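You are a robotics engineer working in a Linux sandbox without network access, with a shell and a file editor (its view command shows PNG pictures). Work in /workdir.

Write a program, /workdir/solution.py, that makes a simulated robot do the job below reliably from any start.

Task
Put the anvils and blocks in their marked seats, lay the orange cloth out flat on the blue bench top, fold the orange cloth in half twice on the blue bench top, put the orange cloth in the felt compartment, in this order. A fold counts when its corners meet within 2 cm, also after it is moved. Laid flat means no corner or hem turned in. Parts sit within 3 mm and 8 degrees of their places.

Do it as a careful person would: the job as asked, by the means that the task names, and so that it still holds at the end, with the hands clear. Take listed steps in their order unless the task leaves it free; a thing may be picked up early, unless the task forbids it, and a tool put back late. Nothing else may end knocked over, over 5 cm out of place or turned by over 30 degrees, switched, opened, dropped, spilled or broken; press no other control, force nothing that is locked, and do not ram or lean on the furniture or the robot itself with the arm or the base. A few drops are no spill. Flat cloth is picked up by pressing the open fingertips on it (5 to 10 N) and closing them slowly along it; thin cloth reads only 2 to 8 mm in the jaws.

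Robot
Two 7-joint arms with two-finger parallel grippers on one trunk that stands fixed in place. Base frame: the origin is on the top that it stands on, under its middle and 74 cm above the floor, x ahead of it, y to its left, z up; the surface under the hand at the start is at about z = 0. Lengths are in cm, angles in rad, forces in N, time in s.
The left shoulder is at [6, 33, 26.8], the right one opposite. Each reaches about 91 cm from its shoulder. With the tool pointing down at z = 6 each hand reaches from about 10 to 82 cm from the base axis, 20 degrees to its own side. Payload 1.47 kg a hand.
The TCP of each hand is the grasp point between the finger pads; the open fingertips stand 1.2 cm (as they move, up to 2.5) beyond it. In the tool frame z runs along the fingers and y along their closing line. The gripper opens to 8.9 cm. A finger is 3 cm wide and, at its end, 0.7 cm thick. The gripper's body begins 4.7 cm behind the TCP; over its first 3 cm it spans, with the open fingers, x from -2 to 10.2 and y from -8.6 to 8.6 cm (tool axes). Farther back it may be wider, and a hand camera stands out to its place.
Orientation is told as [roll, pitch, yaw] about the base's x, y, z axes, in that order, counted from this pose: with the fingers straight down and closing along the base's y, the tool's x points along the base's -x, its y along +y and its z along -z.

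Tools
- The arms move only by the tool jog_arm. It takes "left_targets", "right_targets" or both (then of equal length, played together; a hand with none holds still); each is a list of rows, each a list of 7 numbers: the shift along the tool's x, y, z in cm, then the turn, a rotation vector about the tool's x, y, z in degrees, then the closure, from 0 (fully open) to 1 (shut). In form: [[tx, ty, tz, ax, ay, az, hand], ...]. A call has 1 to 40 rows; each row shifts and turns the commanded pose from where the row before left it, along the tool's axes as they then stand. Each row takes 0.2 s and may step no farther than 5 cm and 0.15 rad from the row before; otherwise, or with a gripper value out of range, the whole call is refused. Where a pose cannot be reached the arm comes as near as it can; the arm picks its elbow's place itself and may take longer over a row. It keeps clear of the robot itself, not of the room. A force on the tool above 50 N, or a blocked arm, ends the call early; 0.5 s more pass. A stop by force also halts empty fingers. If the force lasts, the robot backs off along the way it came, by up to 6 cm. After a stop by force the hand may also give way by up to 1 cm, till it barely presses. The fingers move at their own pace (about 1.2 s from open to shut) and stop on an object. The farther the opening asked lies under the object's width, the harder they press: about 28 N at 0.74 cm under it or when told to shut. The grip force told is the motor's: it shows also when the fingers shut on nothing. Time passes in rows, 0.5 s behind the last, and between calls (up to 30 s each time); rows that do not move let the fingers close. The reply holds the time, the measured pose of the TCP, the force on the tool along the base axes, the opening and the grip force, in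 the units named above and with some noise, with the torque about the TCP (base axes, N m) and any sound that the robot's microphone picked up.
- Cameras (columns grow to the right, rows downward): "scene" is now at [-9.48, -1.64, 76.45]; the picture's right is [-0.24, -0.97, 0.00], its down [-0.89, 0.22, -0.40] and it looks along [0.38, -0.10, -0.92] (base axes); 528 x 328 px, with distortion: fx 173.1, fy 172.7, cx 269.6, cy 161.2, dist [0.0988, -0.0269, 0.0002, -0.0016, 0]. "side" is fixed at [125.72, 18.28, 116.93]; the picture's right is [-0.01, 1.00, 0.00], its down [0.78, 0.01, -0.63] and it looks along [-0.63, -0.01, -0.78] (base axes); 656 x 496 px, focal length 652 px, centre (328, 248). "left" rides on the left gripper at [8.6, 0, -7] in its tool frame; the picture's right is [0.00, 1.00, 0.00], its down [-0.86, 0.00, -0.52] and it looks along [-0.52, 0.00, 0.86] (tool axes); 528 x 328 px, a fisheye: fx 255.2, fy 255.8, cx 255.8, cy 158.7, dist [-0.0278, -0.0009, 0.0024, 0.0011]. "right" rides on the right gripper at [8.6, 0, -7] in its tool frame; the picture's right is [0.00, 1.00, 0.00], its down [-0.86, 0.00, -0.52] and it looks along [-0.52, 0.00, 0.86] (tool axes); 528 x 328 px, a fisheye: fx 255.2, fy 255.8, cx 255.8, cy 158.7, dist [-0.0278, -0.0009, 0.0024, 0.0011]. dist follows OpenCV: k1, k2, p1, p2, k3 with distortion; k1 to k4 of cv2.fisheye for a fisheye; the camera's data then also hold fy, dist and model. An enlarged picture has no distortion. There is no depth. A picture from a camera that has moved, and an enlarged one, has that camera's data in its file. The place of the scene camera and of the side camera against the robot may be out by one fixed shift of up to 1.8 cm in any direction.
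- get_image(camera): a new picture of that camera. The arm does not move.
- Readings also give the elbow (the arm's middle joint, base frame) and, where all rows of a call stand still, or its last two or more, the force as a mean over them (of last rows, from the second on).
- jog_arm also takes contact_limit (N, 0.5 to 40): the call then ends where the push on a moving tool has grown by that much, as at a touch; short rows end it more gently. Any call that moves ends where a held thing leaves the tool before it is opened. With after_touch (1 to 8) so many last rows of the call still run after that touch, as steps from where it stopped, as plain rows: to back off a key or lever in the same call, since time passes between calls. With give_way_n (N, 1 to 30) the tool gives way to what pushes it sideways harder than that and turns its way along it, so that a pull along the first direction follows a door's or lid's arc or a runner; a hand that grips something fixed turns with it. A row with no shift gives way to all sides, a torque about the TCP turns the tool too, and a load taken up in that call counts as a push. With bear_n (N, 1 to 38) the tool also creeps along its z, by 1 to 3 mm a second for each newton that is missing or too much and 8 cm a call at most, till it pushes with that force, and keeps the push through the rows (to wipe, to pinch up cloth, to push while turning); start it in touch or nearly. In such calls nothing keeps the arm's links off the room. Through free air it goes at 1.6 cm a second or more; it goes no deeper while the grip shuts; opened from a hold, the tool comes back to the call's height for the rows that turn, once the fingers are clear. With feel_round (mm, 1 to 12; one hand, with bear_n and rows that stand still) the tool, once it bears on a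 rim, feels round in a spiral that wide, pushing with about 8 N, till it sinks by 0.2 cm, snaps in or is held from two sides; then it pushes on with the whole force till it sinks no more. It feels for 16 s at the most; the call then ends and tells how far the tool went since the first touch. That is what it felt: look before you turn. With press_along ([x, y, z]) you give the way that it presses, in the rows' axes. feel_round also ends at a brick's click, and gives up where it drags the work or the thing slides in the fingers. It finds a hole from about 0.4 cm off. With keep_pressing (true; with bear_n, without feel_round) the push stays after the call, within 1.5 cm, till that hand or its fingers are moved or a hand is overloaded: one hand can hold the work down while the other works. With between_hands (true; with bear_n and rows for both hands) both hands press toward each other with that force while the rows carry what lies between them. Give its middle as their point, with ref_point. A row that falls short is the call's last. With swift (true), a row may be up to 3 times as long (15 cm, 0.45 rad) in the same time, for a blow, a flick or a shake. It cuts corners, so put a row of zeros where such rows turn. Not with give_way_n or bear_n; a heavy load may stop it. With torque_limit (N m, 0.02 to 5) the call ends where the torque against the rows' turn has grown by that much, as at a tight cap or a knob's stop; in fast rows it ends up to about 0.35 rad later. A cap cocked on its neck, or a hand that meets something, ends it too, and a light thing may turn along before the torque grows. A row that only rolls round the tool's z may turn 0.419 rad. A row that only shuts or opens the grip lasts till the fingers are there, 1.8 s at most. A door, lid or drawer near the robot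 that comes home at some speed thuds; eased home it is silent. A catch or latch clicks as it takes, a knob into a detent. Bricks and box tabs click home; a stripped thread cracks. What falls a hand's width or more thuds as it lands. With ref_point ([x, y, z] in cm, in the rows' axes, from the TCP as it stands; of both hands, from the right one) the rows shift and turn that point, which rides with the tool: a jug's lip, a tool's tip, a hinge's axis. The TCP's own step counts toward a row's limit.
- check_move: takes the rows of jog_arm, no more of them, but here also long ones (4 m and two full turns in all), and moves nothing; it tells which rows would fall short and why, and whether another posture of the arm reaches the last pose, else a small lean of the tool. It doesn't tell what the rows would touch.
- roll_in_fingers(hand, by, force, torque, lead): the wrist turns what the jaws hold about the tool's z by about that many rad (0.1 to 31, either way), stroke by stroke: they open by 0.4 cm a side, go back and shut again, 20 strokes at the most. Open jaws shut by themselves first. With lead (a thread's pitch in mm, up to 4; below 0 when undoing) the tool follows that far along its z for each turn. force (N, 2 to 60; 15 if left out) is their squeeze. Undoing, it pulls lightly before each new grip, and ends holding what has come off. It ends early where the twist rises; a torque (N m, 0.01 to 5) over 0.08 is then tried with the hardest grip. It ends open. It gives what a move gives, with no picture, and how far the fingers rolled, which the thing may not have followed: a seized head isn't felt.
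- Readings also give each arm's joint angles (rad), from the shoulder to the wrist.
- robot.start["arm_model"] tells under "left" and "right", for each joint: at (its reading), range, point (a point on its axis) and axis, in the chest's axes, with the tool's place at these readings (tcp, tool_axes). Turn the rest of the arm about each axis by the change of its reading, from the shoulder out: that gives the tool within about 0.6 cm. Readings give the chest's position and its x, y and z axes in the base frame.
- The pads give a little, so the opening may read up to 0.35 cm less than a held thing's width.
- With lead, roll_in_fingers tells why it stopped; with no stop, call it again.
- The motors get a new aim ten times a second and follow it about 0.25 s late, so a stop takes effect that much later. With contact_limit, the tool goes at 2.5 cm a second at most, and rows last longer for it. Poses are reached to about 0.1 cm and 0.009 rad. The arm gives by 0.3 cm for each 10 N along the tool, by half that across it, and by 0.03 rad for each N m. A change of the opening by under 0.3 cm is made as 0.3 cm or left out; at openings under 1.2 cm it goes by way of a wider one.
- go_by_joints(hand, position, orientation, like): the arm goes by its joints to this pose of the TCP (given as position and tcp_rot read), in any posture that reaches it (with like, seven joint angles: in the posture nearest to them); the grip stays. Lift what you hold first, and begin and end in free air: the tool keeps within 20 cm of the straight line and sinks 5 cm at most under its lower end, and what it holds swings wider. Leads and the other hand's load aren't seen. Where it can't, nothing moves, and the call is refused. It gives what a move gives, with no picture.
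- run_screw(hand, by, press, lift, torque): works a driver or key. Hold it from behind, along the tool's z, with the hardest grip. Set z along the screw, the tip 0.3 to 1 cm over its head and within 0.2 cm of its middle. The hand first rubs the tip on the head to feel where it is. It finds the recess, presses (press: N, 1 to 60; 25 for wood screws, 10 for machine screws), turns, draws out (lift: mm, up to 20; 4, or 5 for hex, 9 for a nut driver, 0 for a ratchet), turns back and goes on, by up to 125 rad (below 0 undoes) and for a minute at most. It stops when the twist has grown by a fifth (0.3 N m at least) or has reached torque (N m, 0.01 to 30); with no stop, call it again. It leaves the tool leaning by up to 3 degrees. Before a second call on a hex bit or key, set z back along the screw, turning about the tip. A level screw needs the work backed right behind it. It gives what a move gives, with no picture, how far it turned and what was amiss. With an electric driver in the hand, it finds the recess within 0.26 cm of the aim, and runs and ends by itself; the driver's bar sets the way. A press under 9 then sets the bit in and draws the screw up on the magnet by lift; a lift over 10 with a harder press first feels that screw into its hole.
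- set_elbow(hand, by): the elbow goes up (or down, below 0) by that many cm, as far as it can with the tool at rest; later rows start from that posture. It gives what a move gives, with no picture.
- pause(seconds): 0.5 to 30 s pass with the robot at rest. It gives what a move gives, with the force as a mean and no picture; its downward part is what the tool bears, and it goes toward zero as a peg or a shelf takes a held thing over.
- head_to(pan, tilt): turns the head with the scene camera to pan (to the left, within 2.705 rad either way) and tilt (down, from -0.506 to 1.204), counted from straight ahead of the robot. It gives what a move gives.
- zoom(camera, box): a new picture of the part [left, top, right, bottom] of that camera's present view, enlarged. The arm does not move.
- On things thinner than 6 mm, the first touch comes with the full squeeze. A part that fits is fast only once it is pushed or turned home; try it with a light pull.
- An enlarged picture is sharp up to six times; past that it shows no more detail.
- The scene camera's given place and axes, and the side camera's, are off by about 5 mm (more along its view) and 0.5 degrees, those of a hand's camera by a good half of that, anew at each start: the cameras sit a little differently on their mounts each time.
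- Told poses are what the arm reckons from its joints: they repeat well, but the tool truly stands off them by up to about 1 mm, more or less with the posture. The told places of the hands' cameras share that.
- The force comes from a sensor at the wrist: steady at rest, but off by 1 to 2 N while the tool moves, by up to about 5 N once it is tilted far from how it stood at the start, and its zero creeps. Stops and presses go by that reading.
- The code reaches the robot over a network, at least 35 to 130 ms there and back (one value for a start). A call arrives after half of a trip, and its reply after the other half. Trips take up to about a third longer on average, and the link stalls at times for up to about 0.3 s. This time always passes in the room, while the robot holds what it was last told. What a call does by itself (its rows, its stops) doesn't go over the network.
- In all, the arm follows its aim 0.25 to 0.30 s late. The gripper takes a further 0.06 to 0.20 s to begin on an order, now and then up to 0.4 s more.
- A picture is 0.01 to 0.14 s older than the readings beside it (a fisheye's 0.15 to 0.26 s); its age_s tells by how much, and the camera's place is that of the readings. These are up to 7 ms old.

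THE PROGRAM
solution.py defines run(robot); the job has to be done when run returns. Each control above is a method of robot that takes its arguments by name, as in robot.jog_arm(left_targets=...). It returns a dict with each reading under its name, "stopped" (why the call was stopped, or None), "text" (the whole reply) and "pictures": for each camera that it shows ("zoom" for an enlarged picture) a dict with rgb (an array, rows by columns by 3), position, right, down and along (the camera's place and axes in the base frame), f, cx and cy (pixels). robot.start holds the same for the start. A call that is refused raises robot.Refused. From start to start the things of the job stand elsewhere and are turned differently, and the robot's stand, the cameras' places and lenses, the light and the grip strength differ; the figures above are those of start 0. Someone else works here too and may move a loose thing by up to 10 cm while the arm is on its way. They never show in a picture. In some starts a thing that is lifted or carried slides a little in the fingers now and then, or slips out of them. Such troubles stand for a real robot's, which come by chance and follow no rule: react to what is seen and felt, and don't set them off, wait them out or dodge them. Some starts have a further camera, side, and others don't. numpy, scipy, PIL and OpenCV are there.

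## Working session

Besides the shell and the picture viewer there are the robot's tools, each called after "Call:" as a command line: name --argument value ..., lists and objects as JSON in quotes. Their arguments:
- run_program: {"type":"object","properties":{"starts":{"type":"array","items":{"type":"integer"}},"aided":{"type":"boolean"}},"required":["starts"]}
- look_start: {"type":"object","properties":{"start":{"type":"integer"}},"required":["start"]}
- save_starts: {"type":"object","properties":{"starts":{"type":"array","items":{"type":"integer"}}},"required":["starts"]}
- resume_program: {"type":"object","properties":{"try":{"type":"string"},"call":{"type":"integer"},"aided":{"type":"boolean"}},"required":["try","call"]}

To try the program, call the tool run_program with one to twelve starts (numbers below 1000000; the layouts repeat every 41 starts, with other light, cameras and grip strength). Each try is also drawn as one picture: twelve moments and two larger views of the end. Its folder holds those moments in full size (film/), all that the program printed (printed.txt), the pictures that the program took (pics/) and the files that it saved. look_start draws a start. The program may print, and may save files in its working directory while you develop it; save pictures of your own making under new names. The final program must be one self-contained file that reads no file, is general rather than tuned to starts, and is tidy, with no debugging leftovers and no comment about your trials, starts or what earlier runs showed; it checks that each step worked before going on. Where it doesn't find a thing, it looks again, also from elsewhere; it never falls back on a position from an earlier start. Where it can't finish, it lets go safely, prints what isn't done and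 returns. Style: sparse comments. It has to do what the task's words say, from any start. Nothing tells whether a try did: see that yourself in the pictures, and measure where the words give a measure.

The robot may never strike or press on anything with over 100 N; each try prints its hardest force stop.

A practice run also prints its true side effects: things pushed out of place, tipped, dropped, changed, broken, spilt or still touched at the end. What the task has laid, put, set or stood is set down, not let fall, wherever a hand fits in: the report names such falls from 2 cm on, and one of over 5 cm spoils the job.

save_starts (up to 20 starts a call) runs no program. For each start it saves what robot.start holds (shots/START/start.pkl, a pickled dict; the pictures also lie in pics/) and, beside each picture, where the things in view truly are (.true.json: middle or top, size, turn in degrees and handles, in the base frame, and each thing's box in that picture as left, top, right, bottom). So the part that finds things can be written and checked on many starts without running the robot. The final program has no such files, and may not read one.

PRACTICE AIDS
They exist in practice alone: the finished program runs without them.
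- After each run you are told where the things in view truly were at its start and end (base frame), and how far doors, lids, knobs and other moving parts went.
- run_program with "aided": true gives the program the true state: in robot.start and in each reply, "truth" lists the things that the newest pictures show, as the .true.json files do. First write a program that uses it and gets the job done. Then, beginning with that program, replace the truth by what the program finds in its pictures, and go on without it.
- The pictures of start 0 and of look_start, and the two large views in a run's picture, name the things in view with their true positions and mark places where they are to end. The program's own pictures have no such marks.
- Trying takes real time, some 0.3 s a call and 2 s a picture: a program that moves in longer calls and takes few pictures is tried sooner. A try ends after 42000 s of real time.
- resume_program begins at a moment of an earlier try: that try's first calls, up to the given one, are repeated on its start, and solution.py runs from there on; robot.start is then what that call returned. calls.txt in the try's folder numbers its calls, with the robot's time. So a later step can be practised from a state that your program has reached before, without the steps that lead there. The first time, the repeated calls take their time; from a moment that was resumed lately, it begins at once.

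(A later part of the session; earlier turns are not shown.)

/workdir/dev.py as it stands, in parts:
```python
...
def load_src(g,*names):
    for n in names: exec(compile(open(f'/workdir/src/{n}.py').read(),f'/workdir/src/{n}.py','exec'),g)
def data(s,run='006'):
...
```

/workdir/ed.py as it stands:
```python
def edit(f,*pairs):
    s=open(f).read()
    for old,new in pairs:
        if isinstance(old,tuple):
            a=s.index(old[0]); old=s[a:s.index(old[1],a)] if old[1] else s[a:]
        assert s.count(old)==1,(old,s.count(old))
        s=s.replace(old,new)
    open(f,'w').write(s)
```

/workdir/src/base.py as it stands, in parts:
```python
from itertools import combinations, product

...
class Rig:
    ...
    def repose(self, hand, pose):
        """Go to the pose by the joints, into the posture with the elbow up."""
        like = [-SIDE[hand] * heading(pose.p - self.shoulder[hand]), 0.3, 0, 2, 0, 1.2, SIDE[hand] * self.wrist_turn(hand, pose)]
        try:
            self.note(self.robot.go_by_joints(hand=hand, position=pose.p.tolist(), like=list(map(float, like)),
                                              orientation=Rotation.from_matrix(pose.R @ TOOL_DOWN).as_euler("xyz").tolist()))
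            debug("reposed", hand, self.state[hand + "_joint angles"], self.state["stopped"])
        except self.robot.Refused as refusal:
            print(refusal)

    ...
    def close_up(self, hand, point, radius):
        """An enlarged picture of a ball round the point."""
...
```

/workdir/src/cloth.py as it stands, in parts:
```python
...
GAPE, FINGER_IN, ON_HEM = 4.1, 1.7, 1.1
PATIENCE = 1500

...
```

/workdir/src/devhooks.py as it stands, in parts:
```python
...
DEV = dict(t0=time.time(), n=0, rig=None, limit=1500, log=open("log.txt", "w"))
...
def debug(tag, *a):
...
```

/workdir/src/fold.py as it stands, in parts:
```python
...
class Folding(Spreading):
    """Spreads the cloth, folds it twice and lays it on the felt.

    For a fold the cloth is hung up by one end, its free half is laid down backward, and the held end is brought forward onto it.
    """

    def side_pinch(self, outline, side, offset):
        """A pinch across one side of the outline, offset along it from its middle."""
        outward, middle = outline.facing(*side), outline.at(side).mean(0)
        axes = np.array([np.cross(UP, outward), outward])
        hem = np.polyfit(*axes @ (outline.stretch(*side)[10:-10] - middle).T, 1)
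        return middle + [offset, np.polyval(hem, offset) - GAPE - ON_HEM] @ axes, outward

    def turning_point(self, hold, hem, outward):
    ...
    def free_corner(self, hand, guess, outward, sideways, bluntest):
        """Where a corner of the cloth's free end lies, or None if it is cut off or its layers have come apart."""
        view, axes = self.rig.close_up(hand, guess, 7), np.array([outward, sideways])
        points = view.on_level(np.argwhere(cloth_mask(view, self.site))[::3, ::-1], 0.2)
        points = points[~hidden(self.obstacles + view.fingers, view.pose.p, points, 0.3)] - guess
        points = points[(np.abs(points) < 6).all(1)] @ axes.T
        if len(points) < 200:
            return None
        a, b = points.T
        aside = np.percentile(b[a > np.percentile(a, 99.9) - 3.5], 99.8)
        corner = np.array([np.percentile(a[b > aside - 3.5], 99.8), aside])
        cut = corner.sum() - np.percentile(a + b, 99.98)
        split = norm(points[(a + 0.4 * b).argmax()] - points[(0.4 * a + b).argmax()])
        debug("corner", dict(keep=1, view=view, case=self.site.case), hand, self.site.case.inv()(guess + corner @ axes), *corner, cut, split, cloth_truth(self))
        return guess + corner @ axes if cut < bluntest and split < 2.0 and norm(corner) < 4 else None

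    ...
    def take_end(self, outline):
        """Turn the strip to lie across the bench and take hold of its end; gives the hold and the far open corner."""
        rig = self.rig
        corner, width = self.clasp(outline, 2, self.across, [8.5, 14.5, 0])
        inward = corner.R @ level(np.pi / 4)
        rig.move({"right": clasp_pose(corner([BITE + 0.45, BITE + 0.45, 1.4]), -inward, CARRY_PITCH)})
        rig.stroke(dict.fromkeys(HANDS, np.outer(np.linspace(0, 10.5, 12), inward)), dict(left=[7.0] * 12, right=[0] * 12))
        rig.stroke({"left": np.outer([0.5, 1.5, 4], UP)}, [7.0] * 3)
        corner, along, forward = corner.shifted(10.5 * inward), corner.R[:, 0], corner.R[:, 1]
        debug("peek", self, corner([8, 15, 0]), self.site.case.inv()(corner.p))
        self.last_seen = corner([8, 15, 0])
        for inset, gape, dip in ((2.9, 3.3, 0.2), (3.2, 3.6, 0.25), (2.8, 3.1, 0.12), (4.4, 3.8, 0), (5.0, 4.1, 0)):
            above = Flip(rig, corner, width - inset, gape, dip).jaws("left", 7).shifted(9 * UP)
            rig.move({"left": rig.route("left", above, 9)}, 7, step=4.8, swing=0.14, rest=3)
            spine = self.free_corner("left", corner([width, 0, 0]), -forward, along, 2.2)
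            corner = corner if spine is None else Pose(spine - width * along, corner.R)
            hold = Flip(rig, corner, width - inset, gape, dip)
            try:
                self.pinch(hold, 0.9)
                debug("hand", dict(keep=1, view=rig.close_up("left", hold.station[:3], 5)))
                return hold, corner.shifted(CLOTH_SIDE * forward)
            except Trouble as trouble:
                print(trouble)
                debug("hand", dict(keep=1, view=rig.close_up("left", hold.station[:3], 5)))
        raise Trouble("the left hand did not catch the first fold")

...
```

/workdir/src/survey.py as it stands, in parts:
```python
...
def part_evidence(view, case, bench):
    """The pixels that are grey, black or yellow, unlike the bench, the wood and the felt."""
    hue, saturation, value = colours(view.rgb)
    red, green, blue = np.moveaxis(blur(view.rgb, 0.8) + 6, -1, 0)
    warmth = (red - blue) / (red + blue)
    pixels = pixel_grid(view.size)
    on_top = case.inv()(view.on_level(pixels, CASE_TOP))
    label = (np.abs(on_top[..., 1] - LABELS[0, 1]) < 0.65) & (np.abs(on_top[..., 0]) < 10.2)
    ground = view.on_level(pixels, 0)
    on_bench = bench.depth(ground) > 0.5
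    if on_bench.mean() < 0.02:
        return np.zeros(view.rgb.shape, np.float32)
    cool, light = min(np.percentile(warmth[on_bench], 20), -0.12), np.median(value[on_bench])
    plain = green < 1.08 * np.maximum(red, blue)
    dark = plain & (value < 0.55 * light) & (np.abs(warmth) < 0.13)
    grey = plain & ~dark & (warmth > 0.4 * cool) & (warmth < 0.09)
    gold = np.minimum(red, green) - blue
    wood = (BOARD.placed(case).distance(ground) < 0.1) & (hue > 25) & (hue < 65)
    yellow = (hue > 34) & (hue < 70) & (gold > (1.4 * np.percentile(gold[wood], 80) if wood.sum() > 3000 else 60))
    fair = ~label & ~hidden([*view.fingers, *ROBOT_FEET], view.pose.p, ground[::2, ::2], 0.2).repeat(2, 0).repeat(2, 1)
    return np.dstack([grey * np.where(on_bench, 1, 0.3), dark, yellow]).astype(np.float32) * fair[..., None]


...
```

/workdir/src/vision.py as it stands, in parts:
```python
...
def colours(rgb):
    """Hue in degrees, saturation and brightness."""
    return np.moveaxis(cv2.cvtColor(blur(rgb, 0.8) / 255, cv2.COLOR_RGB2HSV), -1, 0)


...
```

```bash
cd /workdir; python t42.py 60; cat t42.py | head -30; cat mock.py | head -60
```

```text
60 539 1.41 [-0.7 -0.5 +0.1] [-0.6 +0.2 +0.1] [-0.5 -0.1 +1.3] || 1.92 [-1.6 -0.5 +0.2] [-0.7 +0.4 +0.1] [-1.4 +0.0 +1.3]
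60 546 1.39 [-0.3 -0.2 +0.3] [+0.3 -1.3 +0.5] [+0.1 -0.3 +0.5] || 1.18 [-0.5 -0.4 +0.4] [-0.6 -0.8 +0.6] [-0.5 -0.2 +0.5]
60 553 1.51 [+0.4 -1.1 +0.1] [-0.3 +0.3 +0.1] [-0.1 -0.8 +1.1] || 2.45 [-1.1 -1.3 +0.3] [-0.8 +0.2 +0.6] [-1.8 -1.2 +1.2]
60 580 1.33 [-0.1 +0.9 +0.0] [-0.2 +1.1 +0.0] [+0.7 +1.1 +0.3] || 1.38 [-0.1 +0.8 +0.0] [+0.4 +1.0 -0.1] [+0.1 +1.3 +0.3]
60 594 1.70 [+0.4 +1.1 +0.1] [-0.2 +1.7 +0.1] [+0.2 +0.8 +0.3] || 1.85 [+0.6 +1.5 +0.0] [-0.1 +1.8 +0.1] [-0.2 +0.9 +0.3]
60 594 0.95 [-0.1 -0.4 +0.0] [-0.3 +0.5 +0.0] [+0.1 +0.4 +0.1] || 1.44 [-0.6 -0.7 +0.2] [-0.8 +0.2 +0.1] [-0.8 +0.7 +0.2]
60 596 3.09 [+0.5 -3.0 +0.0] [+0.0 -2.2 +0.2] [+0.0 -0.4 +0.3]
60 621 1.27 [-0.4 +1.1 +0.0] [-0.4 +0.8 +0.0] [-0.2 -0.1 +0.4] || 1.64 [+0.9 +0.2 -0.1] [+1.6 +0.1 -0.2] [+0.3 -0.8 +0.1]
60 628 1.68 [-0.5 +1.6 +0.1] [-0.1 +1.2 +0.1] [+0.1 +0.2 +0.6] || 1.67 [+0.4 +1.6 +0.1] [+0.8 +1.1 +0.0] [+0.1 +0.4 +0.6]
60 637 0.99 [+0.1 +0.2 +0.1] [+0.9 -0.4 +0.3] [+0.6 -0.5 +0.4] || 0.90 [-0.2 +0.2 +0.1] [+0.1 -0.4 +0.3] [-0.4 -0.6 +0.5]
60 678 1.11 [+0.9 +0.4 +0.1] [+0.4 +0.4 +0.1] [+0.8 -0.3 +0.7]
[[-0.1 +0.2 +0.1]
 [-0.2 +0.4 +0.1]
 [+0.1 -0.1 +0.4]]
[[-0.2 +0.2 +0.1]
 [-0.1 +0.2 +0.1]
 [-0.4 +0.0 +0.5]]
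"""t42.py runs : corner offsets (outward, sideways, z) of layers 2..4 against the bottom one: on the bench after fold 2 and after the stow"""
import sys,glob,re,ast
import numpy as np
np.set_printoptions(precision=1,suppress=True,linewidth=250,floatmode='fixed',sign='+')
def cs(t):
    m=re.search(r'\((\[\[[^(]*\]\]), ',t); return None if not m else np.array(ast.literal_eval(m[1]))
def rel(c,order,deg):
    a=np.radians(deg); R=np.array([[np.cos(a),np.sin(a),0],[-np.sin(a),np.cos(a),0],[0,0,1]])
    c=c[order]; return (c[1:]-c[0])@R.T, np.linalg.norm(c[:,None]-c,axis=-1).max()
B,S=[],[]
for run in sys.argv[1].split(','):
  for f in sorted(glob.glob(f'runs/{int(run):03d}_start*/log.txt'),key=lambda f:int(re.search(r'start(\d+)',f)[1])):
    L=[l.split('] ',1)[1].strip() for l in open(f) if '] ' in l]
    s=re.search(r'start(\d+)',f)[1]
    for i,l in enumerate(L):
        if l=='ACT: f2':
            j=next((k for k in range(i+1,len(L)) if L[k].startswith(('TROUBLE','STOWED','CRASH')) or L[k]=='ACT: f1'),len(L))
            st=next((k for k in range(i,j) if L[k]=='ACT: st'),j)
            fr=[cs(t) for t in L[i:st] if t.startswith('front') and cs(t) is not None]
            if not fr: continue
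            order=np.argsort(fr[-1][:,2]); b,e=rel(fr[-1],order,145)
            line=f'{run} {s:>3} {e:.2f} '+' '.join(map(str,b)); B.append(b)
            fr=[cs(t) for t in L[st:j] if t.startswith('front') and cs(t) is not None]
            if fr:
                b,e=rel(fr[-1],order,-45); line+=f' || {e:.2f} '+' '.join(map(str,b)); S.append(b)
            print(line)
print(np.median(B,0)); print(np.median(S,0))
"""dry run of the cloth code: kinematics only, scripted outlines"""
import os,pickle,sys
os.makedirs('/tmp/mock',exist_ok=True); os.chdir('/tmp/mock')
exec(compile(open('/workdir/solution.py').read(),'/workdir/solution.py','exec'))
CASEP=Pose([27.635,-1.495,0],turn(UP*np.pi/4))
SCRIPT=[[(30,-8),(45,-6),(48,8),(34,8)],[(26,-8),(48,-4),(50,18),(27,21)],[(17,17),(33,-8),(50,16)],[(18,-13),(48,-13),(47,14),(44,16),(18,17.5)],[(18,-13),(47,-13),(49.2,-10.8),(49.2,18.2),(18,18.2)],[(16.8,-5.8),(47.5,-5.8),(47.5,9.5),(16.8,9.5)],[(18,-5),(33.6,-5),(33.6,10.6),(18,10.6)],[(-7.8,-5),(7.8,-5),(7.8,10.6),(-7.8,10.6)]]
class Mock:
    class Refused(Exception): pass
    def __init__(s):
        s.start=pickle.load(open('/workdir/shots/%s/start.pkl'%(sys.argv[1] if len(sys.argv)>1 else 0),'rb')); s.s=dict(s.start); s.stage=0; s.closed=False; s.r=Rig(s)
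    def jog_arm(s,left_targets=None,right_targets=None,**o):
        for h,rows in (('left',left_targets),('right',right_targets)):
            if rows is None: continue
            assert 1<=len(rows)<=40
            s.r.state=s.s; P=s.r.pose(h)
            for r in rows:
                assert norm(np.array(r[:3]))<=5 and norm(np.radians(r[3:6]))<=(.15 if norm(np.array(r[:5]))>1e-6 else .419) and 0<=r[6]<=1,r
                P=P@Pose(r[:3],turn(np.radians(r[3:6])))
                w=s.r.wrist_turn(h,P)
            s.s[h+'_position']=P.p.tolist(); s.s[h+'_tcp_rot']=Rotation.from_matrix(P.R@TOOL_DOWN).as_euler('xyz').tolist()
            s.s[h+'_width']=max([.2,.2,.2,.2,.2,.22,.42,.42][min(s.stage,7)],(1-r[6])*8.9); s.s[h+'_joint angles']=[0]*6+[w*SIDE[h]]
            s.low=min(getattr(s,'low',9),min((1-r[6])*8.9 for r in rows)); s.s[h+'_ft_force']=[0,0,max(0,(tip_reach(s.s[h+'_width'])-P.p[2]+.1)/.03)]
            n=len(rows)
        c=rows[-1][6]==1 if rows else left_targets[-1][6]==1
        if s.stage>8: raise OutOfTime()
        s.closed=c; s.s['time']+=n*.2+.7
        s.s.update(stopped=None,text=''); return dict(s.s)
    def check_move(s,**k): return dict(text='every row is in reach')
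    def get_image(s,camera):
        s.r.state=s.s; P=s.r.pose(camera); p=dict(s.start['pictures'][camera])
        R=P.R@np.array([[0,1,0],[-.856,0,-.517],[-.517,0,.856]]).T
        p.update(position=P(CAMERA_AT),right=R[:,0],down=R[:,1],along=R[:,2]); return dict(pictures={camera:p})
    def zoom(s,camera,box):
        p=s.get_image(camera)['pictures'][camera]; k=528/(box[2]-box[0])*.9
        p.update(model=None,f=p['f']*k,fy=p['f']*k,cx=(p['cx']-(box[0]+box[2])/2)*k+264,cy=(p['cy']-(box[1]+box[3])/2)*k+264,rgb=np.full((528,528,3),(90,120,170),np.uint8))
        q=View(p).project(CASEP([(u,v,.6+1.8*(s.stage>6)) for u,v in SCRIPT[min(s.stage,7)]]))
        cv2.fillPoly(p['rgb'],[np.clip(q,-5e3,5e3).astype(np.int32)],(220,130,30)); return dict(pictures=dict(zoom=p))
def fake_site(self,rig):
    self.rig=rig; self.case=CASEP; self.views=[]; b=self.bench=Bench.__new__(Bench); b.plan=Plan(CASEP.p,85,.5)
    q=CASEP.inv()(b.plan.points); b.map=clearance((abs(q[...,0]-15.1)<60)&(abs(q[...,1]-9.1)<35.5),.5)
Site.__init__=fake_site
Seating.__init__=lambda *a:None; Seating.run=lambda *a:None
Folding.free_corner=lambda s,h,g,*a:g
CNT=iter([0]*99)
layer_corners=lambda v,c,*a:np.array([c,c+next(CNT)])
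peek=lambda *a:None
Folding.find_brink=lambda *a:-26.8; Site.measure=lambda *a:None
_sl=Folding.slide
def sl(self,spot,layers,facing,shift,spin=0.0,lift=True):
    _sl(self,spot,layers,facing,shift,spin,lift); k=min(self.rig.robot.stage,7)
    P=CASEP([(u,v,0) for u,v in SCRIPT[k]]); P=(P-spot)@turn(UP*spin).T+spot+shift
    SCRIPT[k]=[tuple(p[:2]) for p in CASEP.inv()(P)]
Folding.slide=sl
_db=debug
def debug(tag,*a):
    _db(tag,*a); r=DEV['rig'] and DEV['rig'].robot
    if tag=='pinched' or tag=='clasped' and r.stage==6: r.stage+=1
    if tag=='ACT' and a[0]=='i': SCRIPT[4]=[(18,-13),(49.2,-13),(49.2,18.2),(18,18.2)]
    if tag=='ACT' and a[0]=='DONE': SCRIPT[7]=SCRIPT[7]
DEV['cycles']=1
```

```bash
cd /workdir; cat > final.py <<'E'
"""final.py [lite] : solution.py without debug statements (lite: keeps those that do not call the robot, and the dev hooks)"""
import ast, sys, subprocess
lite = sys.argv[1:] == ['lite']
src = ''.join(open(f'src/{n}.py').read() for n in 'base shapes vision survey parts cloth spread fold main'.split())
drop = set()
lines = src.split('\n')
for node in ast.walk(ast.parse(src)):
    if isinstance(node, ast.Expr) and isinstance(node.value, ast.Call) and getattr(node.value.func, 'id', '') == 'debug':
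        text = ast.get_source_segment(src, node)
        if not lite or 'close_up(' in text or text.startswith('debug("peek"'):
            drop |= set(range(node.lineno - 1, node.end_lineno))
src = '\n'.join(l for i, l in enumerate(lines) if i not in drop)
if lite:
    src += open('src/devhooks.py').read() + open('src/run_lite.py').read()
else:
    src = src.replace('except self.robot.Refused as refusal:\n            return False', 'except self.robot.Refused:\n            return False')
    assert 'debug' not in src
open('solution.py', 'w').write(src)
print(len(src.split('\n')), 'lines, longest', max(map(len, src.split('\n'))))
subprocess.call('python -m pyflakes solution.py 2>&1 | head; python -m py_compile solution.py', shell=True)
E
cat > src/run_lite.py <<'E'


whole_job = run


def run(robot):
    DEV["limit"] = 11500
    try:
        whole_job(robot)
    except OutOfTime:
        debug("CRASH", "OutOfTime")
E
cat > a.txt <<'E'
from ed import edit
edit('src/base.py',('from itertools import','''"""Seats the anvils and blocks, then spreads the orange cloth, folds it twice and lays it in the felt compartment.

Lengths are in cm, angles in rad and forces in N; places are in the base frame unless said otherwise.
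"""
from itertools import'''))
edit('src/cloth.py',('PATIENCE = 1500','PATIENCE = 3000'))
edit('src/fold.py',('''    """Spreads the cloth, folds it twice and lays it on the felt.

    For a fold the cloth is hung up by one end, its free half is laid down backward, and the held end is brought forward onto it.
    """
''','''    """Folds the spread cloth twice and lays it on the felt; if a fold does not hold, it spreads the cloth anew."""
'''))
E
python a.txt; python final.py; cat > unused.py <<'E'
import ast,re,collections
s=open('solution.py').read(); t=ast.parse(s)
loads=collections.Counter()
for n in ast.walk(t):
    if isinstance(n,ast.Name) and isinstance(n.ctx,ast.Load): loads[n.id]+=1
    if isinstance(n,ast.Attribute) and isinstance(n.ctx,ast.Load): loads[n.attr]+=1
for n in ast.walk(t):
    if isinstance(n,(ast.FunctionDef,ast.ClassDef)) and not loads[n.name] and not n.name.startswith('__'): print('def',n.name)
    if isinstance(n,ast.Attribute) and isinstance(n.ctx,ast.Store) and not loads[n.attr]: print('attr',n.attr,n.lineno)
    if isinstance(n,ast.FunctionDef):
        L={m.id for m in ast.walk(n) if isinstance(m,ast.Name) and isinstance(m.ctx,ast.Load)}
        S={m.id for m in ast.walk(n) if isinstance(m,ast.Name) and isinstance(m.ctx,ast.Store)}|{a.arg for a in n.args.args}|{m.name for m in ast.walk(n) if isinstance(m,ast.ExceptHandler) and m.name}
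        if S-L-{'_','self'}: print('local',n.name,S-L-{'_','self'})
for n in t.body:
    if isinstance(n,ast.Assign):
        for m in ast.walk(n):
            if isinstance(m,ast.Name) and isinstance(m.ctx,ast.Store) and not loads[m.id]: print('global',m.id)
import builtins
D={m.id for m in ast.walk(t) if isinstance(m,ast.Name) and isinstance(m.ctx,ast.Store)}|{m.arg for m in ast.walk(t) if isinstance(m,ast.arg)}|{m.name for m in ast.walk(t) if isinstance(m,(ast.FunctionDef,ast.ClassDef,ast.ExceptHandler))}|{a.asname or a.name for m in ast.walk(t) if isinstance(m,(ast.Import,ast.ImportFrom)) for a in m.names}|set(dir(builtins))
print('undefined',{m.id for m in ast.walk(t) if isinstance(m,ast.Name)}-D)
print([ (i+1,len(l)) for i,l in enumerate(s.split('\n')) if len(l)>135])
E
python unused.py
```

```text
python3.13: No module named pyflakes
2210 lines, longest 152
local part_evidence {'saturation'}
undefined set()
[(1285, 141), (1437, 137), (1440, 139), (1464, 152), (1564, 144), (1631, 136), (1641, 138), (1668, 147), (1727, 145), (1753, 143), (1978, 142), (2024, 141), (2058, 138), (2156, 141)]
```

```bash
cd /workdir; python - <<'E'
from ed import edit
edit('src/survey.py',('''    hue, saturation, value = colours(view.rgb)
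    red, green''','''    hue, _, value = colours(view.rgb)
    red, green'''))
import glob,re,collections
D=collections.defaultdict(list)
for f in glob.glob('runs/0*_start*'):
    m=re.match(r'runs/(\d+)_start(\d+)',f); D[int(m[1])].append(int(m[2]))
for r in sorted(D):
    if len(D[r])>3: print(r,sorted(s%41 for s in D[r]))
E
python final.py lite; sed -i 's/^layer_corners=lambda v,c,\*a:.*/layer_corners=lambda v,c,*a:np.array([c,c+next(CNT)])/' mock.py; tail -12 mock.py; N=3 timeout 500 python mock.py 2>&1 | tail -5; tail -5 /tmp/mock/log.txt
```

```text
6 [0, 1, 2, 3, 4, 7, 9, 11, 12, 13, 15, 22]
7 [0, 1, 2, 3, 4, 7, 9, 11, 12, 13, 15, 22]
8 [0, 1, 2, 3, 4, 5, 6, 7, 8, 9, 10, 11]
9 [0, 1, 3, 4, 5, 6]
10 [0, 2, 3, 4, 5, 6, 7, 9, 10, 12, 14, 16]
25 [3, 4, 5, 6, 7, 8, 9, 10, 11, 12, 13, 22]
31 [14, 16, 17, 18, 19, 20, 21, 22, 23, 24, 26, 27]
33 [6, 6, 6, 13, 13, 13, 20, 20, 20, 22, 22, 22]
35 [0, 1, 2, 3, 4, 5, 7, 9, 11, 12, 15, 22]
36 [3, 4, 5, 6, 7, 8, 9, 11, 12, 13, 20, 22]
37 [0, 1, 2, 14, 15, 16, 21, 23, 25, 26, 28, 29]
43 [3, 6, 6, 7, 13, 13, 20, 20, 22, 22, 26, 29]
46 [6, 6, 6, 13, 13, 13, 20, 20, 20, 22, 22, 22]
48 [6, 6, 6, 13, 13, 13, 20, 20, 20, 22, 22, 22]
49 [6, 6, 6, 13, 13, 13, 20, 20, 20, 22, 22, 22]
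60 [6, 6, 6, 13, 13, 13, 20, 20, 20, 22, 22, 22]
python3.13: No module named pyflakes
2379 lines, longest 794
    P=CASEP([(u,v,0) for u,v in SCRIPT[k]]); P=(P-spot)@turn(UP*spin).T+spot+shift
    SCRIPT[k]=[tuple(p[:2]) for p in CASEP.inv()(P)]
Folding.slide=sl
_db=debug
def debug(tag,*a):
    _db(tag,*a); r=DEV['rig'] and DEV['rig'].robot
    if tag=='pinched' or tag=='clasped' and r.stage==6: r.stage+=1
    if tag=='ACT' and a[0]=='i': SCRIPT[4]=[(18,-13),(49.2,-13),(49.2,18.2),(18,18.2)]
    if tag=='ACT' and a[0]=='DONE': SCRIPT[7]=SCRIPT[7]
DEV['cycles']=1
run(Mock())
print(*[l[:900 if 'CRASH' in l else 150] for l in open('log.txt') if ' jog:' not in l and 'peek' not in l and 'ed: {' not in l and 'down:' not in l and ' no:' not in l and 'hand:' not in l and 'closed' not in l and 'slid' not in l][-int(os.environ.get('N',70)):],sep='')
one of the cloth's corners was not in the jaws; trying again
[399 6] ACT: D 0 [-0.04  2.2   1.8 ]
[414 6] pinched: [0.42] [0.0]
[414 6] CRASH: OutOfTime

[413 6] jog: {'left': ([26.05,  0.03,  3.18])}  
[413 6] closed: 4.10 [(0.42, 0.0)]
[414 6] jog: {'left': ([26.05,  0.03,  4.88])}  
[414 6] pinched: [0.42] [0.0]
[414 6] CRASH: OutOfTime
```

```bash
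cd /workdir; for f in base cloth spread fold; do cp src/$f.py src/${f}_v13.txt; done; tail -12 solution.py
```

```text
    return View(reply["pictures"]["zoom"])


whole_job = run


def run(robot):
    DEV["limit"] = 11500
    try:
        whole_job(robot)
    except OutOfTime:
        debug("CRASH", "OutOfTime")
```

Call:
run_program --starts '[821,828,830,833,834,837,838,839,840,844,845,847]' --aided true

```text
start 821: the program ran to its end; ended at 640 s after 266 calls; force stops 0; side effects: none; picture: runs/061_start821/film.png
truly, at the start (base frame, cm): flat anvil middle [51.9, -5.8, 1.8], turned 123.0 degrees; vee anvil middle [38.0, -16.8, 3.5], turned 45.0 degrees; steel hardness block middle [33.4, -21.4, 2.1], turned 45.0 degrees; brass hardness block middle [42.6, -12.2, 2.1], turned 45.0 degrees; orange cloth middle [65.5, 20.8, 2.2], its own corners [[56.7, 23.3, 2.4], [66.4, 29.0, 0.1], [60.2, 26.6, 2.8], [64.7, 12.2, 0.1]], 22% lying open; blue bench top top [31.8, 15.6, 0.0], turned 45.0 degrees; felt compartment top [25.6, 0.5, 1.8], turned 45.0 degrees; anvil case middle [27.6, -1.5, 2.7], turned 45.0 degrees; anvil case work board middle [30.1, -3.9, 1.7], turned 45.0 degrees
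truly, at the end (base frame, cm): flat anvil middle [29.3, -14.5, 4.0], turned 107.0 degrees; vee anvil middle [33.2, -10.6, 4.3], turned 45.0 degrees; steel hardness block middle [36.8, -6.7, 4.4], turned 45.0 degrees; brass hardness block middle [40.4, -3.0, 4.4], turned 45.0 degrees; orange cloth middle [25.2, 0.0, 2.1], its own corners [[35.6, 0.0, 2.0], [35.9, 1.0, 2.0], [36.2, 0.6, 1.9], [35.2, 0.3, 2.2]], 26% lying open; blue bench top top [31.8, 15.6, 0.0], turned 45.0 degrees; felt compartment top [25.6, 0.6, 1.8], turned 45.0 degrees
the fingers did not catch the cloth; trying again
The parts are seated and the folded cloth is in the felt compartment.

start 828: the program ran to its end; ended at 1196 s after 491 calls; force stops 0; side effects: none; picture: runs/061_start828/film.png
truly, at the start (base frame, cm): flat anvil middle [50.6, -8.1, 3.0], turned 69.0 degrees; vee anvil middle [38.0, -16.8, 3.5], turned 45.0 degrees; steel hardness block middle [30.5, -24.4, 1.7], turned -112.0 degrees; brass hardness block middle [43.6, -14.5, 2.1], turned -137.0 degrees; orange cloth middle [56.1, 30.2, 2.4], its own corners [[49.0, 32.2, 2.2], [59.1, 38.1, 0.1], [52.4, 35.8, 4.3], [55.2, 21.1, 0.1]], 23% lying open; blue bench top top [31.8, 15.6, 0.0], turned 45.0 degrees; felt compartment top [25.6, 0.5, 1.8], turned 45.0 degrees; anvil case middle [27.6, -1.5, 2.7], turned 45.0 degrees; anvil case work board middle [30.1, -3.9, 1.7], turned 45.0 degrees
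truly, at the end (base frame, cm): flat anvil middle [29.3, -14.5, 4.0], turned 53.0 degrees; vee anvil middle [33.1, -10.6, 4.3], turned 45.0 degrees; steel hardness block middle [36.8, -6.6, 4.4], turned 45.0 degrees; brass hardness block middle [40.4, -2.9, 4.4], turned 45.0 degrees; orange cloth middle [24.7, 0.2, 2.2], its own corners [[35.4, 0.7, 1.9], [34.9, 0.5, 2.2], [35.6, 0.3, 1.9], [33.4, 0.9, 2.0]], 26% lying open; blue bench top top [31.8, 15.6, 0.0], turned 45.0 degrees; felt compartment top [25.6, 0.6, 1.8], turned 45.0 degrees
the cloth's corners do not meet; trying again
the fingers did not catch the cloth; trying again
the fingers did not catch the cloth; trying again
the fingers did not catch the cloth
The parts are seated and the folded cloth is in the felt compartment.

start 830: the program ran to its end; ended at 707 s after 300 calls; force stops 0; side effects: none; picture: runs/061_start830/film.png
truly, at the start (base frame, cm): flat anvil middle [47.2, -7.6, 3.2], turned 45.0 degrees; vee anvil middle [40.6, -18.2, 3.4], turned 143.0 degrees; steel hardness block middle [32.0, -26.2, 1.5], turned 47.0 degrees; brass hardness block middle [45.4, -15.4, 1.8], turned 29.0 degrees; orange cloth middle [55.9, 24.8, 2.2], its own corners [[47.8, 23.5, 0.1], [57.9, 31.6, 0.1], [52.6, 31.5, 2.1], [54.5, 14.3, 0.1]], 21% lying open; blue bench top top [31.8, 15.6, 0.0], turned 45.0 degrees; felt compartment top [25.6, 0.5, 1.8], turned 45.0 degrees; anvil case middle [27.6, -1.5, 2.7], turned 45.0 degrees; anvil case work board middle [30.1, -3.9, 1.7], turned 45.0 degrees
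truly, at the end (base frame, cm): flat anvil middle [29.4, -14.4, 4.0], turned 31.0 degrees; vee anvil middle [33.2, -10.6, 4.3], turned -135.0 degrees; steel hardness block middle [36.8, -6.6, 4.4], turned 45.0 degrees; brass hardness block middle [40.4, -2.9, 4.4], turned 45.0 degrees; orange cloth middle [25.1, 0.4, 2.1], its own corners [[34.7, 0.4, 2.3], [35.0, -0.1, 2.1], [35.9, 0.3, 2.0], [36.1, 1.0, 1.9]], 27% lying open; blue bench top top [31.8, 15.6, 0.0], turned 45.0 degrees; felt compartment top [25.6, 0.5, 1.8], turned 45.0 degrees
the fingers did not catch the cloth; trying again
The parts are seated and the folded cloth is in the felt compartment.

start 833: the program ran to its end; ended at 2335 s after 941 calls; force stops 0; side effects: none; picture: runs/061_start833/film.png
truly, at the start (base frame, cm): flat anvil middle [52.7, -8.3, 1.8], turned -35.0 degrees; vee anvil middle [37.6, -21.6, 3.3], turned -105.0 degrees; steel hardness block middle [30.8, -25.4, 1.6], turned -67.0 degrees; brass hardness block middle [44.5, -13.4, 2.1], turned 139.0 degrees; orange cloth middle [53.4, 25.9, 2.2], its own corners [[46.0, 26.8, 1.1], [56.4, 34.9, 1.1], [52.7, 29.6, 6.4], [51.9, 15.5, 0.1]], 24% lying open; blue bench top top [31.8, 15.6, 0.0], turned 45.0 degrees; felt compartment top [25.6, 0.5, 1.8], turned 45.0 degrees; anvil case middle [27.6, -1.5, 2.7], turned 45.0 degrees; anvil case work board middle [30.1, -3.9, 1.7], turned 45.0 degrees
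truly, at the end (base frame, cm): flat anvil middle [29.4, -14.4, 4.0], turned -49.0 degrees; vee anvil middle [33.2, -10.6, 4.3], turned -134.0 degrees; steel hardness block middle [36.8, -6.5, 4.4], turned 45.0 degrees; brass hardness block middle [40.5, -2.9, 4.4], turned 45.0 degrees; orange cloth middle [24.8, 0.0, 2.2], its own corners [[35.1, 0.5, 2.1], [35.2, 0.9, 2.2], [35.0, -0.1, 3.0], [35.3, 1.0, 2.1]], 26% lying open; blue bench top top [31.8, 15.6, 0.0], turned 45.0 degrees; felt compartment top [25.6, 0.6, 1.8], turned 45.0 degrees
the right hand did not catch the cloth's corner; trying again
the fingers did not catch the cloth
the cloth's corners do not meet; trying again
the fingers did not catch the cloth; trying again
the fingers did not catch the cloth; trying again
the fingers did not catch the cloth; trying again
the cloth's layers do not lie evenly; trying again
the fingers did not catch the cloth; trying again
the fingers did not catch the cloth; trying again
The parts are seated and the folded cloth is in the felt compartment.

start 834: the program ran to its end; ended at 1845 s after 761 calls; force stops 0; side effects: none; picture: runs/061_start834/film.png
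truly, at the start (base frame, cm): flat anvil middle [47.2, -7.6, 3.2], turned 45.0 degrees; vee anvil middle [38.0, -16.8, 3.5], turned 45.0 degrees; steel hardness block middle [35.8, -25.7, 1.6], turned -139.0 degrees; brass hardness block middle [42.6, -12.2, 2.1], turned 45.0 degrees; orange cloth middle [62.6, 22.6, 1.9], its own corners [[53.2, 23.5, 1.5], [63.3, 32.2, 0.1], [64.2, 35.5, 0.5], [63.5, 14.0, 0.1]], 31% lying open; blue bench top top [31.8, 15.6, 0.0], turned 45.0 degrees; felt compartment top [25.6, 0.5, 1.8], turned 45.0 degrees; anvil case middle [27.6, -1.5, 2.7], turned 45.0 degrees; anvil case work board middle [30.1, -3.9, 1.7], turned 45.0 degrees
truly, at the end (base frame, cm): flat anvil middle [29.2, -14.5, 4.0], turned 29.0 degrees; vee anvil middle [33.1, -10.7, 4.3], turned 45.0 degrees; steel hardness block middle [36.7, -6.7, 4.4], turned 45.0 degrees; brass hardness block middle [40.4, -3.1, 4.4], turned 45.0 degrees; orange cloth middle [24.9, 0.5, 2.1], its own corners [[35.3, 0.2, 2.0], [35.0, -0.2, 1.9], [35.2, 0.7, 2.4], [35.3, -0.1, 2.7]], 27% lying open; blue bench top top [31.8, 15.6, 0.0], turned 45.0 degrees; felt compartment top [25.6, 0.5, 1.8], turned 45.0 degrees
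the fingers did not catch the cloth; trying again
the fingers did not catch the cloth; trying again
the cloth's layers do not lie evenly; trying again
the cloth's layers do not lie evenly; trying again
the cloth's corners do not meet; trying again
The parts are seated and the folded cloth is in the felt compartment.

start 837: the program ran to its end; ended at 1903 s after 790 calls; force stops 0; side effects: none; picture: runs/061_start837/film.png
truly, at the start (base frame, cm): flat anvil middle [49.4, -5.6, 3.0], turned -79.0 degrees; vee anvil middle [38.0, -16.8, 3.5], turned 45.0 degrees; steel hardness block middle [31.8, -25.5, 1.8], turned -94.0 degrees; brass hardness block middle [42.6, -12.2, 2.1], turned 45.0 degrees; orange cloth middle [54.9, 28.6, 2.2], its own corners [[47.0, 27.2, 1.3], [54.2, 37.1, 2.4], [53.7, 32.8, 5.4], [55.8, 16.7, 0.1]], 25% lying open; blue bench top top [31.8, 15.6, 0.0], turned 45.0 degrees; felt compartment top [25.6, 0.5, 1.8], turned 45.0 degrees; anvil case middle [27.6, -1.5, 2.7], turned 45.0 degrees; anvil case work board middle [30.1, -3.9, 1.7], turned 45.0 degrees
truly, at the end (base frame, cm): flat anvil middle [29.3, -14.6, 4.0], turned -96.0 degrees; vee anvil middle [33.1, -10.7, 4.3], turned 44.0 degrees; steel hardness block middle [36.8, -6.7, 4.4], turned 44.0 degrees; brass hardness block middle [40.4, -3.0, 4.4], turned 45.0 degrees; orange cloth middle [24.8, 0.6, 2.3], its own corners [[35.6, 0.3, 1.9], [34.8, 0.9, 2.3], [35.6, 0.9, 1.9], [35.0, 0.1, 2.0]], 26% lying open; blue bench top top [31.8, 15.6, 0.0], turned 45.0 degrees; felt compartment top [25.6, 0.5, 1.8], turned 45.0 degrees
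the cloth's corners do not meet; trying again
the cloth's corners do not meet; trying again
the cloth's layers do not lie evenly; trying again
the cloth's corners do not meet; trying again
the cloth's corners do not meet; trying again
the fingers did not catch the cloth
the fingers did not catch the cloth
The parts are seated and the folded cloth is in the felt compartment.

start 838: the program ran to its end; ended at 621 s after 267 calls; force stops 0; side effects: none; picture: runs/061_start838/film.png
truly, at the start (base frame, cm): flat anvil middle [52.3, -8.8, 1.8], turned -25.0 degrees; vee anvil middle [38.0, -16.8, 3.5], turned 45.0 degrees; steel hardness block middle [33.6, -25.2, 2.1], turned 163.0 degrees; brass hardness block middle [46.2, -11.5, 2.1], turned 38.0 degrees; orange cloth middle [53.5, 24.8, 2.1], its own corners [[46.2, 26.6, 0.8], [54.9, 36.7, 1.4], [50.6, 29.6, 5.7], [51.6, 11.9, 0.1]], 24% lying open; blue bench top top [31.8, 15.6, 0.0], turned 45.0 degrees; felt compartment top [25.6, 0.5, 1.8], turned 45.0 degrees; anvil case middle [27.6, -1.5, 2.7], turned 45.0 degrees; anvil case work board middle [30.1, -3.9, 1.7], turned 45.0 degrees
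truly, at the end (base frame, cm): flat anvil middle [29.3, -14.5, 4.0], turned -41.0 degrees; vee anvil middle [33.2, -10.6, 4.3], turned 44.0 degrees; steel hardness block middle [36.9, -6.7, 4.4], turned 45.0 degrees; brass hardness block middle [40.5, -3.0, 4.4], turned 45.0 degrees; orange cloth middle [25.2, 0.2, 2.1], its own corners [[35.8, 0.5, 2.0], [36.1, 0.5, 1.9], [35.2, 0.5, 2.6], [35.6, 0.6, 2.1]], 26% lying open; blue bench top top [31.8, 15.6, 0.0], turned 45.0 degrees; felt compartment top [25.7, 0.5, 1.8], turned 45.0 degrees
The parts are seated and the folded cloth is in the felt compartment.

start 839: the program ran to its end; ended at 626 s after 267 calls; force stops 0; side effects: none; picture: runs/061_start839/film.png
truly, at the start (base frame, cm): flat anvil middle [49.5, -6.0, 3.0], turned 73.0 degrees; vee anvil middle [38.0, -16.8, 3.5], turned 45.0 degrees; steel hardness block middle [32.2, -22.1, 2.1], turned 163.0 degrees; brass hardness block middle [42.6, -12.2, 2.1], turned 45.0 degrees; orange cloth middle [64.7, 22.7, 2.3], its own corners [[57.8, 21.5, 2.6], [65.6, 28.2, 1.7], [62.1, 29.2, 4.5], [62.2, 15.9, 0.1]], 20% lying open; blue bench top top [31.8, 15.6, 0.0], turned 45.0 degrees; felt compartment top [25.6, 0.5, 1.8], turned 45.0 degrees; anvil case middle [27.6, -1.5, 2.7], turned 45.0 degrees; anvil case work board middle [30.1, -3.9, 1.7], turned 45.0 degrees
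truly, at the end (base frame, cm): flat anvil middle [29.2, -14.5, 4.0], turned 118.0 degrees; vee anvil middle [33.2, -10.7, 4.3], turned 44.0 degrees; steel hardness block middle [36.7, -6.8, 4.4], turned 45.0 degrees; brass hardness block middle [40.5, -3.1, 4.4], turned 45.0 degrees; orange cloth middle [25.0, 0.4, 2.1], its own corners [[35.8, 0.3, 2.3], [35.5, 0.7, 2.1], [35.7, 0.4, 1.9], [34.8, 0.7, 2.9]], 27% lying open; blue bench top top [31.8, 15.6, 0.0], turned 45.0 degrees; felt compartment top [25.6, 0.5, 1.8], turned 45.0 degrees
The parts are seated and the folded cloth is in the felt compartment.

start 840: the program ran to its end; ended at 1363 s after 400 calls; force stops 0; side effects: anvils vee on the floor; picture: runs/061_start840/film.png
truly, at the start (base frame, cm): flat anvil middle [52.4, -8.6, 1.8], turned 168.0 degrees; vee anvil middle [39.7, -19.1, 3.4], turned -10.0 degrees; steel hardness block middle [35.1, -26.5, 1.6], turned 167.0 degrees; brass hardness block middle [42.6, -12.2, 2.1], turned 45.0 degrees; orange cloth middle [54.9, 24.3, 1.9], its own corners [[48.7, 21.3, 2.5], [54.1, 32.1, 0.1], [56.1, 32.3, 0.5], [52.5, 14.4, 0.1]], 27% lying open; blue bench top top [31.8, 15.6, 0.0], turned 45.0 degrees; felt compartment top [25.6, 0.5, 1.8], turned 45.0 degrees; anvil case middle [27.6, -1.5, 2.7], turned 45.0 degrees; anvil case work board middle [30.1, -3.9, 1.7], turned 45.0 degrees
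truly, at the end (base frame, cm): flat anvil middle [29.4, -14.4, 4.0], turned 158.0 degrees; vee anvil middle [6.2, -35.8, -72.3], turned 58.0 degrees; steel hardness block middle [36.8, -6.6, 4.4], turned 45.0 degrees; brass hardness block middle [40.5, -2.9, 4.4], turned 46.0 degrees; orange cloth middle [54.9, 24.3, 1.9], its own corners [[48.7, 21.3, 2.5], [54.1, 32.1, 0.1], [56.1, 32.3, 0.5], [52.5, 14.4, 0.1]], 27% lying open; blue bench top top [31.8, 15.6, 0.0], turned 45.0 degrees; felt compartment top [25.7, 0.5, 1.8], turned 45.0 degrees
the vee anvil did not stay in the fingers; trying again
there was no free way to grip the vee anvil; trying again
there was no free way to grip the vee anvil; trying again
the brass block did not stay in the fingers; trying again
the vee anvil was not found; trying again
the vee anvil was not found; trying again
there was no free way to grip the vee anvil; trying again
there was no free way to grip the vee anvil; trying again
there was no free way to grip the vee anvil; trying again
there was no free way to grip the vee anvil; trying again
Stopped: not seated: vee anvil. Not done: seating the anvils and blocks, laying the cloth out flat, folding it twice, putting it in the felt compartment.

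start 844: the program ran to its end; ended at 513 s after 219 calls; force stops 0; side effects: none; picture: runs/061_start844/film.png
truly, at the start (base frame, cm): flat anvil middle [51.5, -12.3, 1.6], turned 41.0 degrees; vee anvil middle [38.0, -16.8, 3.5], turned 45.0 degrees; steel hardness block middle [34.9, -22.0, 2.1], turned 166.0 degrees; brass hardness block middle [42.6, -12.2, 2.1], turned 45.0 degrees; orange cloth middle [57.8, 25.5, 2.3], its own corners [[50.9, 29.0, 2.0], [62.8, 33.6, 2.1], [56.6, 31.5, 5.8], [53.2, 17.5, 0.1]], 23% lying open; blue bench top top [31.8, 15.6, 0.0], turned 45.0 degrees; felt compartment top [25.6, 0.5, 1.8], turned 45.0 degrees; anvil case middle [27.6, -1.5, 2.7], turned 45.0 degrees; anvil case work board middle [30.1, -3.9, 1.7], turned 45.0 degrees
truly, at the end (base frame, cm): flat anvil middle [29.3, -14.6, 4.0], turned 104.0 degrees; vee anvil middle [33.1, -10.7, 4.3], turned 45.0 degrees; steel hardness block middle [36.7, -6.8, 4.4], turned 45.0 degrees; brass hardness block middle [40.5, -3.1, 4.4], turned 45.0 degrees; orange cloth middle [24.7, 0.5, 2.3], its own corners [[34.9, 0.8, 2.4], [35.1, 0.7, 2.0], [35.1, 1.3, 2.0], [35.5, 1.0, 1.9]], 26% lying open; blue bench top top [31.8, 15.6, 0.0], turned 45.0 degrees; felt compartment top [25.6, 0.5, 1.8], turned 45.0 degrees
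The parts are seated and the folded cloth is in the felt compartment.

start 845: the program ran to its end; ended at 1170 s after 471 calls; force stops 0; side effects: none; picture: runs/061_start845/film.png
truly, at the start (base frame, cm): flat anvil middle [49.1, -2.7, 1.8], turned 138.0 degrees; vee anvil middle [42.0, -19.1, 2.1], turned 58.0 degrees; steel hardness block middle [30.2, -24.6, 1.7], turned -90.0 degrees; brass hardness block middle [42.6, -12.2, 2.1], turned 45.0 degrees; orange cloth middle [57.1, 23.7, 2.1], its own corners [[48.9, 24.1, 0.2], [59.1, 31.2, 0.1], [55.1, 30.2, 4.7], [56.1, 14.7, 0.1]], 24% lying open; blue bench top top [31.8, 15.6, 0.0], turned 45.0 degrees; felt compartment top [25.6, 0.5, 1.8], turned 45.0 degrees; anvil case middle [27.6, -1.5, 2.7], turned 45.0 degrees; anvil case work board middle [30.1, -3.9, 1.7], turned 45.0 degrees
truly, at the end (base frame, cm): flat anvil middle [29.2, -14.5, 4.0], turned 122.0 degrees; vee anvil middle [33.1, -10.6, 4.3], turned 45.0 degrees; steel hardness block middle [36.7, -6.6, 4.4], turned 45.0 degrees; brass hardness block middle [40.4, -3.0, 4.4], turned 45.0 degrees; orange cloth middle [25.5, 0.2, 2.3], its own corners [[36.0, 0.3, 1.9], [35.4, 0.4, 2.0], [35.0, -0.3, 2.1], [35.0, 0.4, 2.2]], 25% lying open; blue bench top top [31.8, 15.6, 0.0], turned 45.0 degrees; felt compartment top [25.6, 0.5, 1.8], turned 45.0 degrees
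the cloth's free end would not lie straight; trying again
the fingers did not catch the cloth
The parts are seated and the folded cloth is in the felt compartment.

start 847: the program ran to its end; ended at 641 s after 275 calls; force stops 0; side effects: none; picture: runs/061_start847/film.png
truly, at the start (base frame, cm): flat anvil middle [49.3, -5.6, 3.0], turned 130.0 degrees; vee anvil middle [38.0, -16.8, 3.5], turned 45.0 degrees; steel hardness block middle [33.4, -21.4, 2.1], turned 45.0 degrees; brass hardness block middle [45.1, -13.7, 2.1], turned 146.0 degrees; orange cloth middle [63.1, 21.8, 2.3], its own corners [[55.1, 24.1, 1.3], [65.5, 32.6, 2.2], [61.2, 29.1, 4.8], [60.9, 10.4, 0.1]], 24% lying open; blue bench top top [31.8, 15.6, 0.0], turned 45.0 degrees; felt compartment top [25.6, 0.5, 1.8], turned 45.0 degrees; anvil case middle [27.6, -1.5, 2.7], turned 45.0 degrees; anvil case work board middle [30.1, -3.9, 1.7], turned 45.0 degrees
truly, at the end (base frame, cm): flat anvil middle [29.3, -14.5, 4.0], turned 116.0 degrees; vee anvil middle [33.2, -10.7, 4.3], turned 44.0 degrees; steel hardness block middle [36.9, -6.7, 4.4], turned 45.0 degrees; brass hardness block middle [40.5, -3.0, 4.4], turned 45.0 degrees; orange cloth middle [25.4, 0.3, 2.4], its own corners [[36.1, 1.2, 1.9], [35.3, 0.2, 3.0], [35.0, -0.3, 2.4], [35.7, 0.9, 2.3]], 25% lying open; blue bench top top [31.8, 15.6, 0.0], turned 45.0 degrees; felt compartment top [25.7, 0.5, 1.8], turned 45.0 degrees
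The parts are seated and the folded cloth is in the felt compartment.
```

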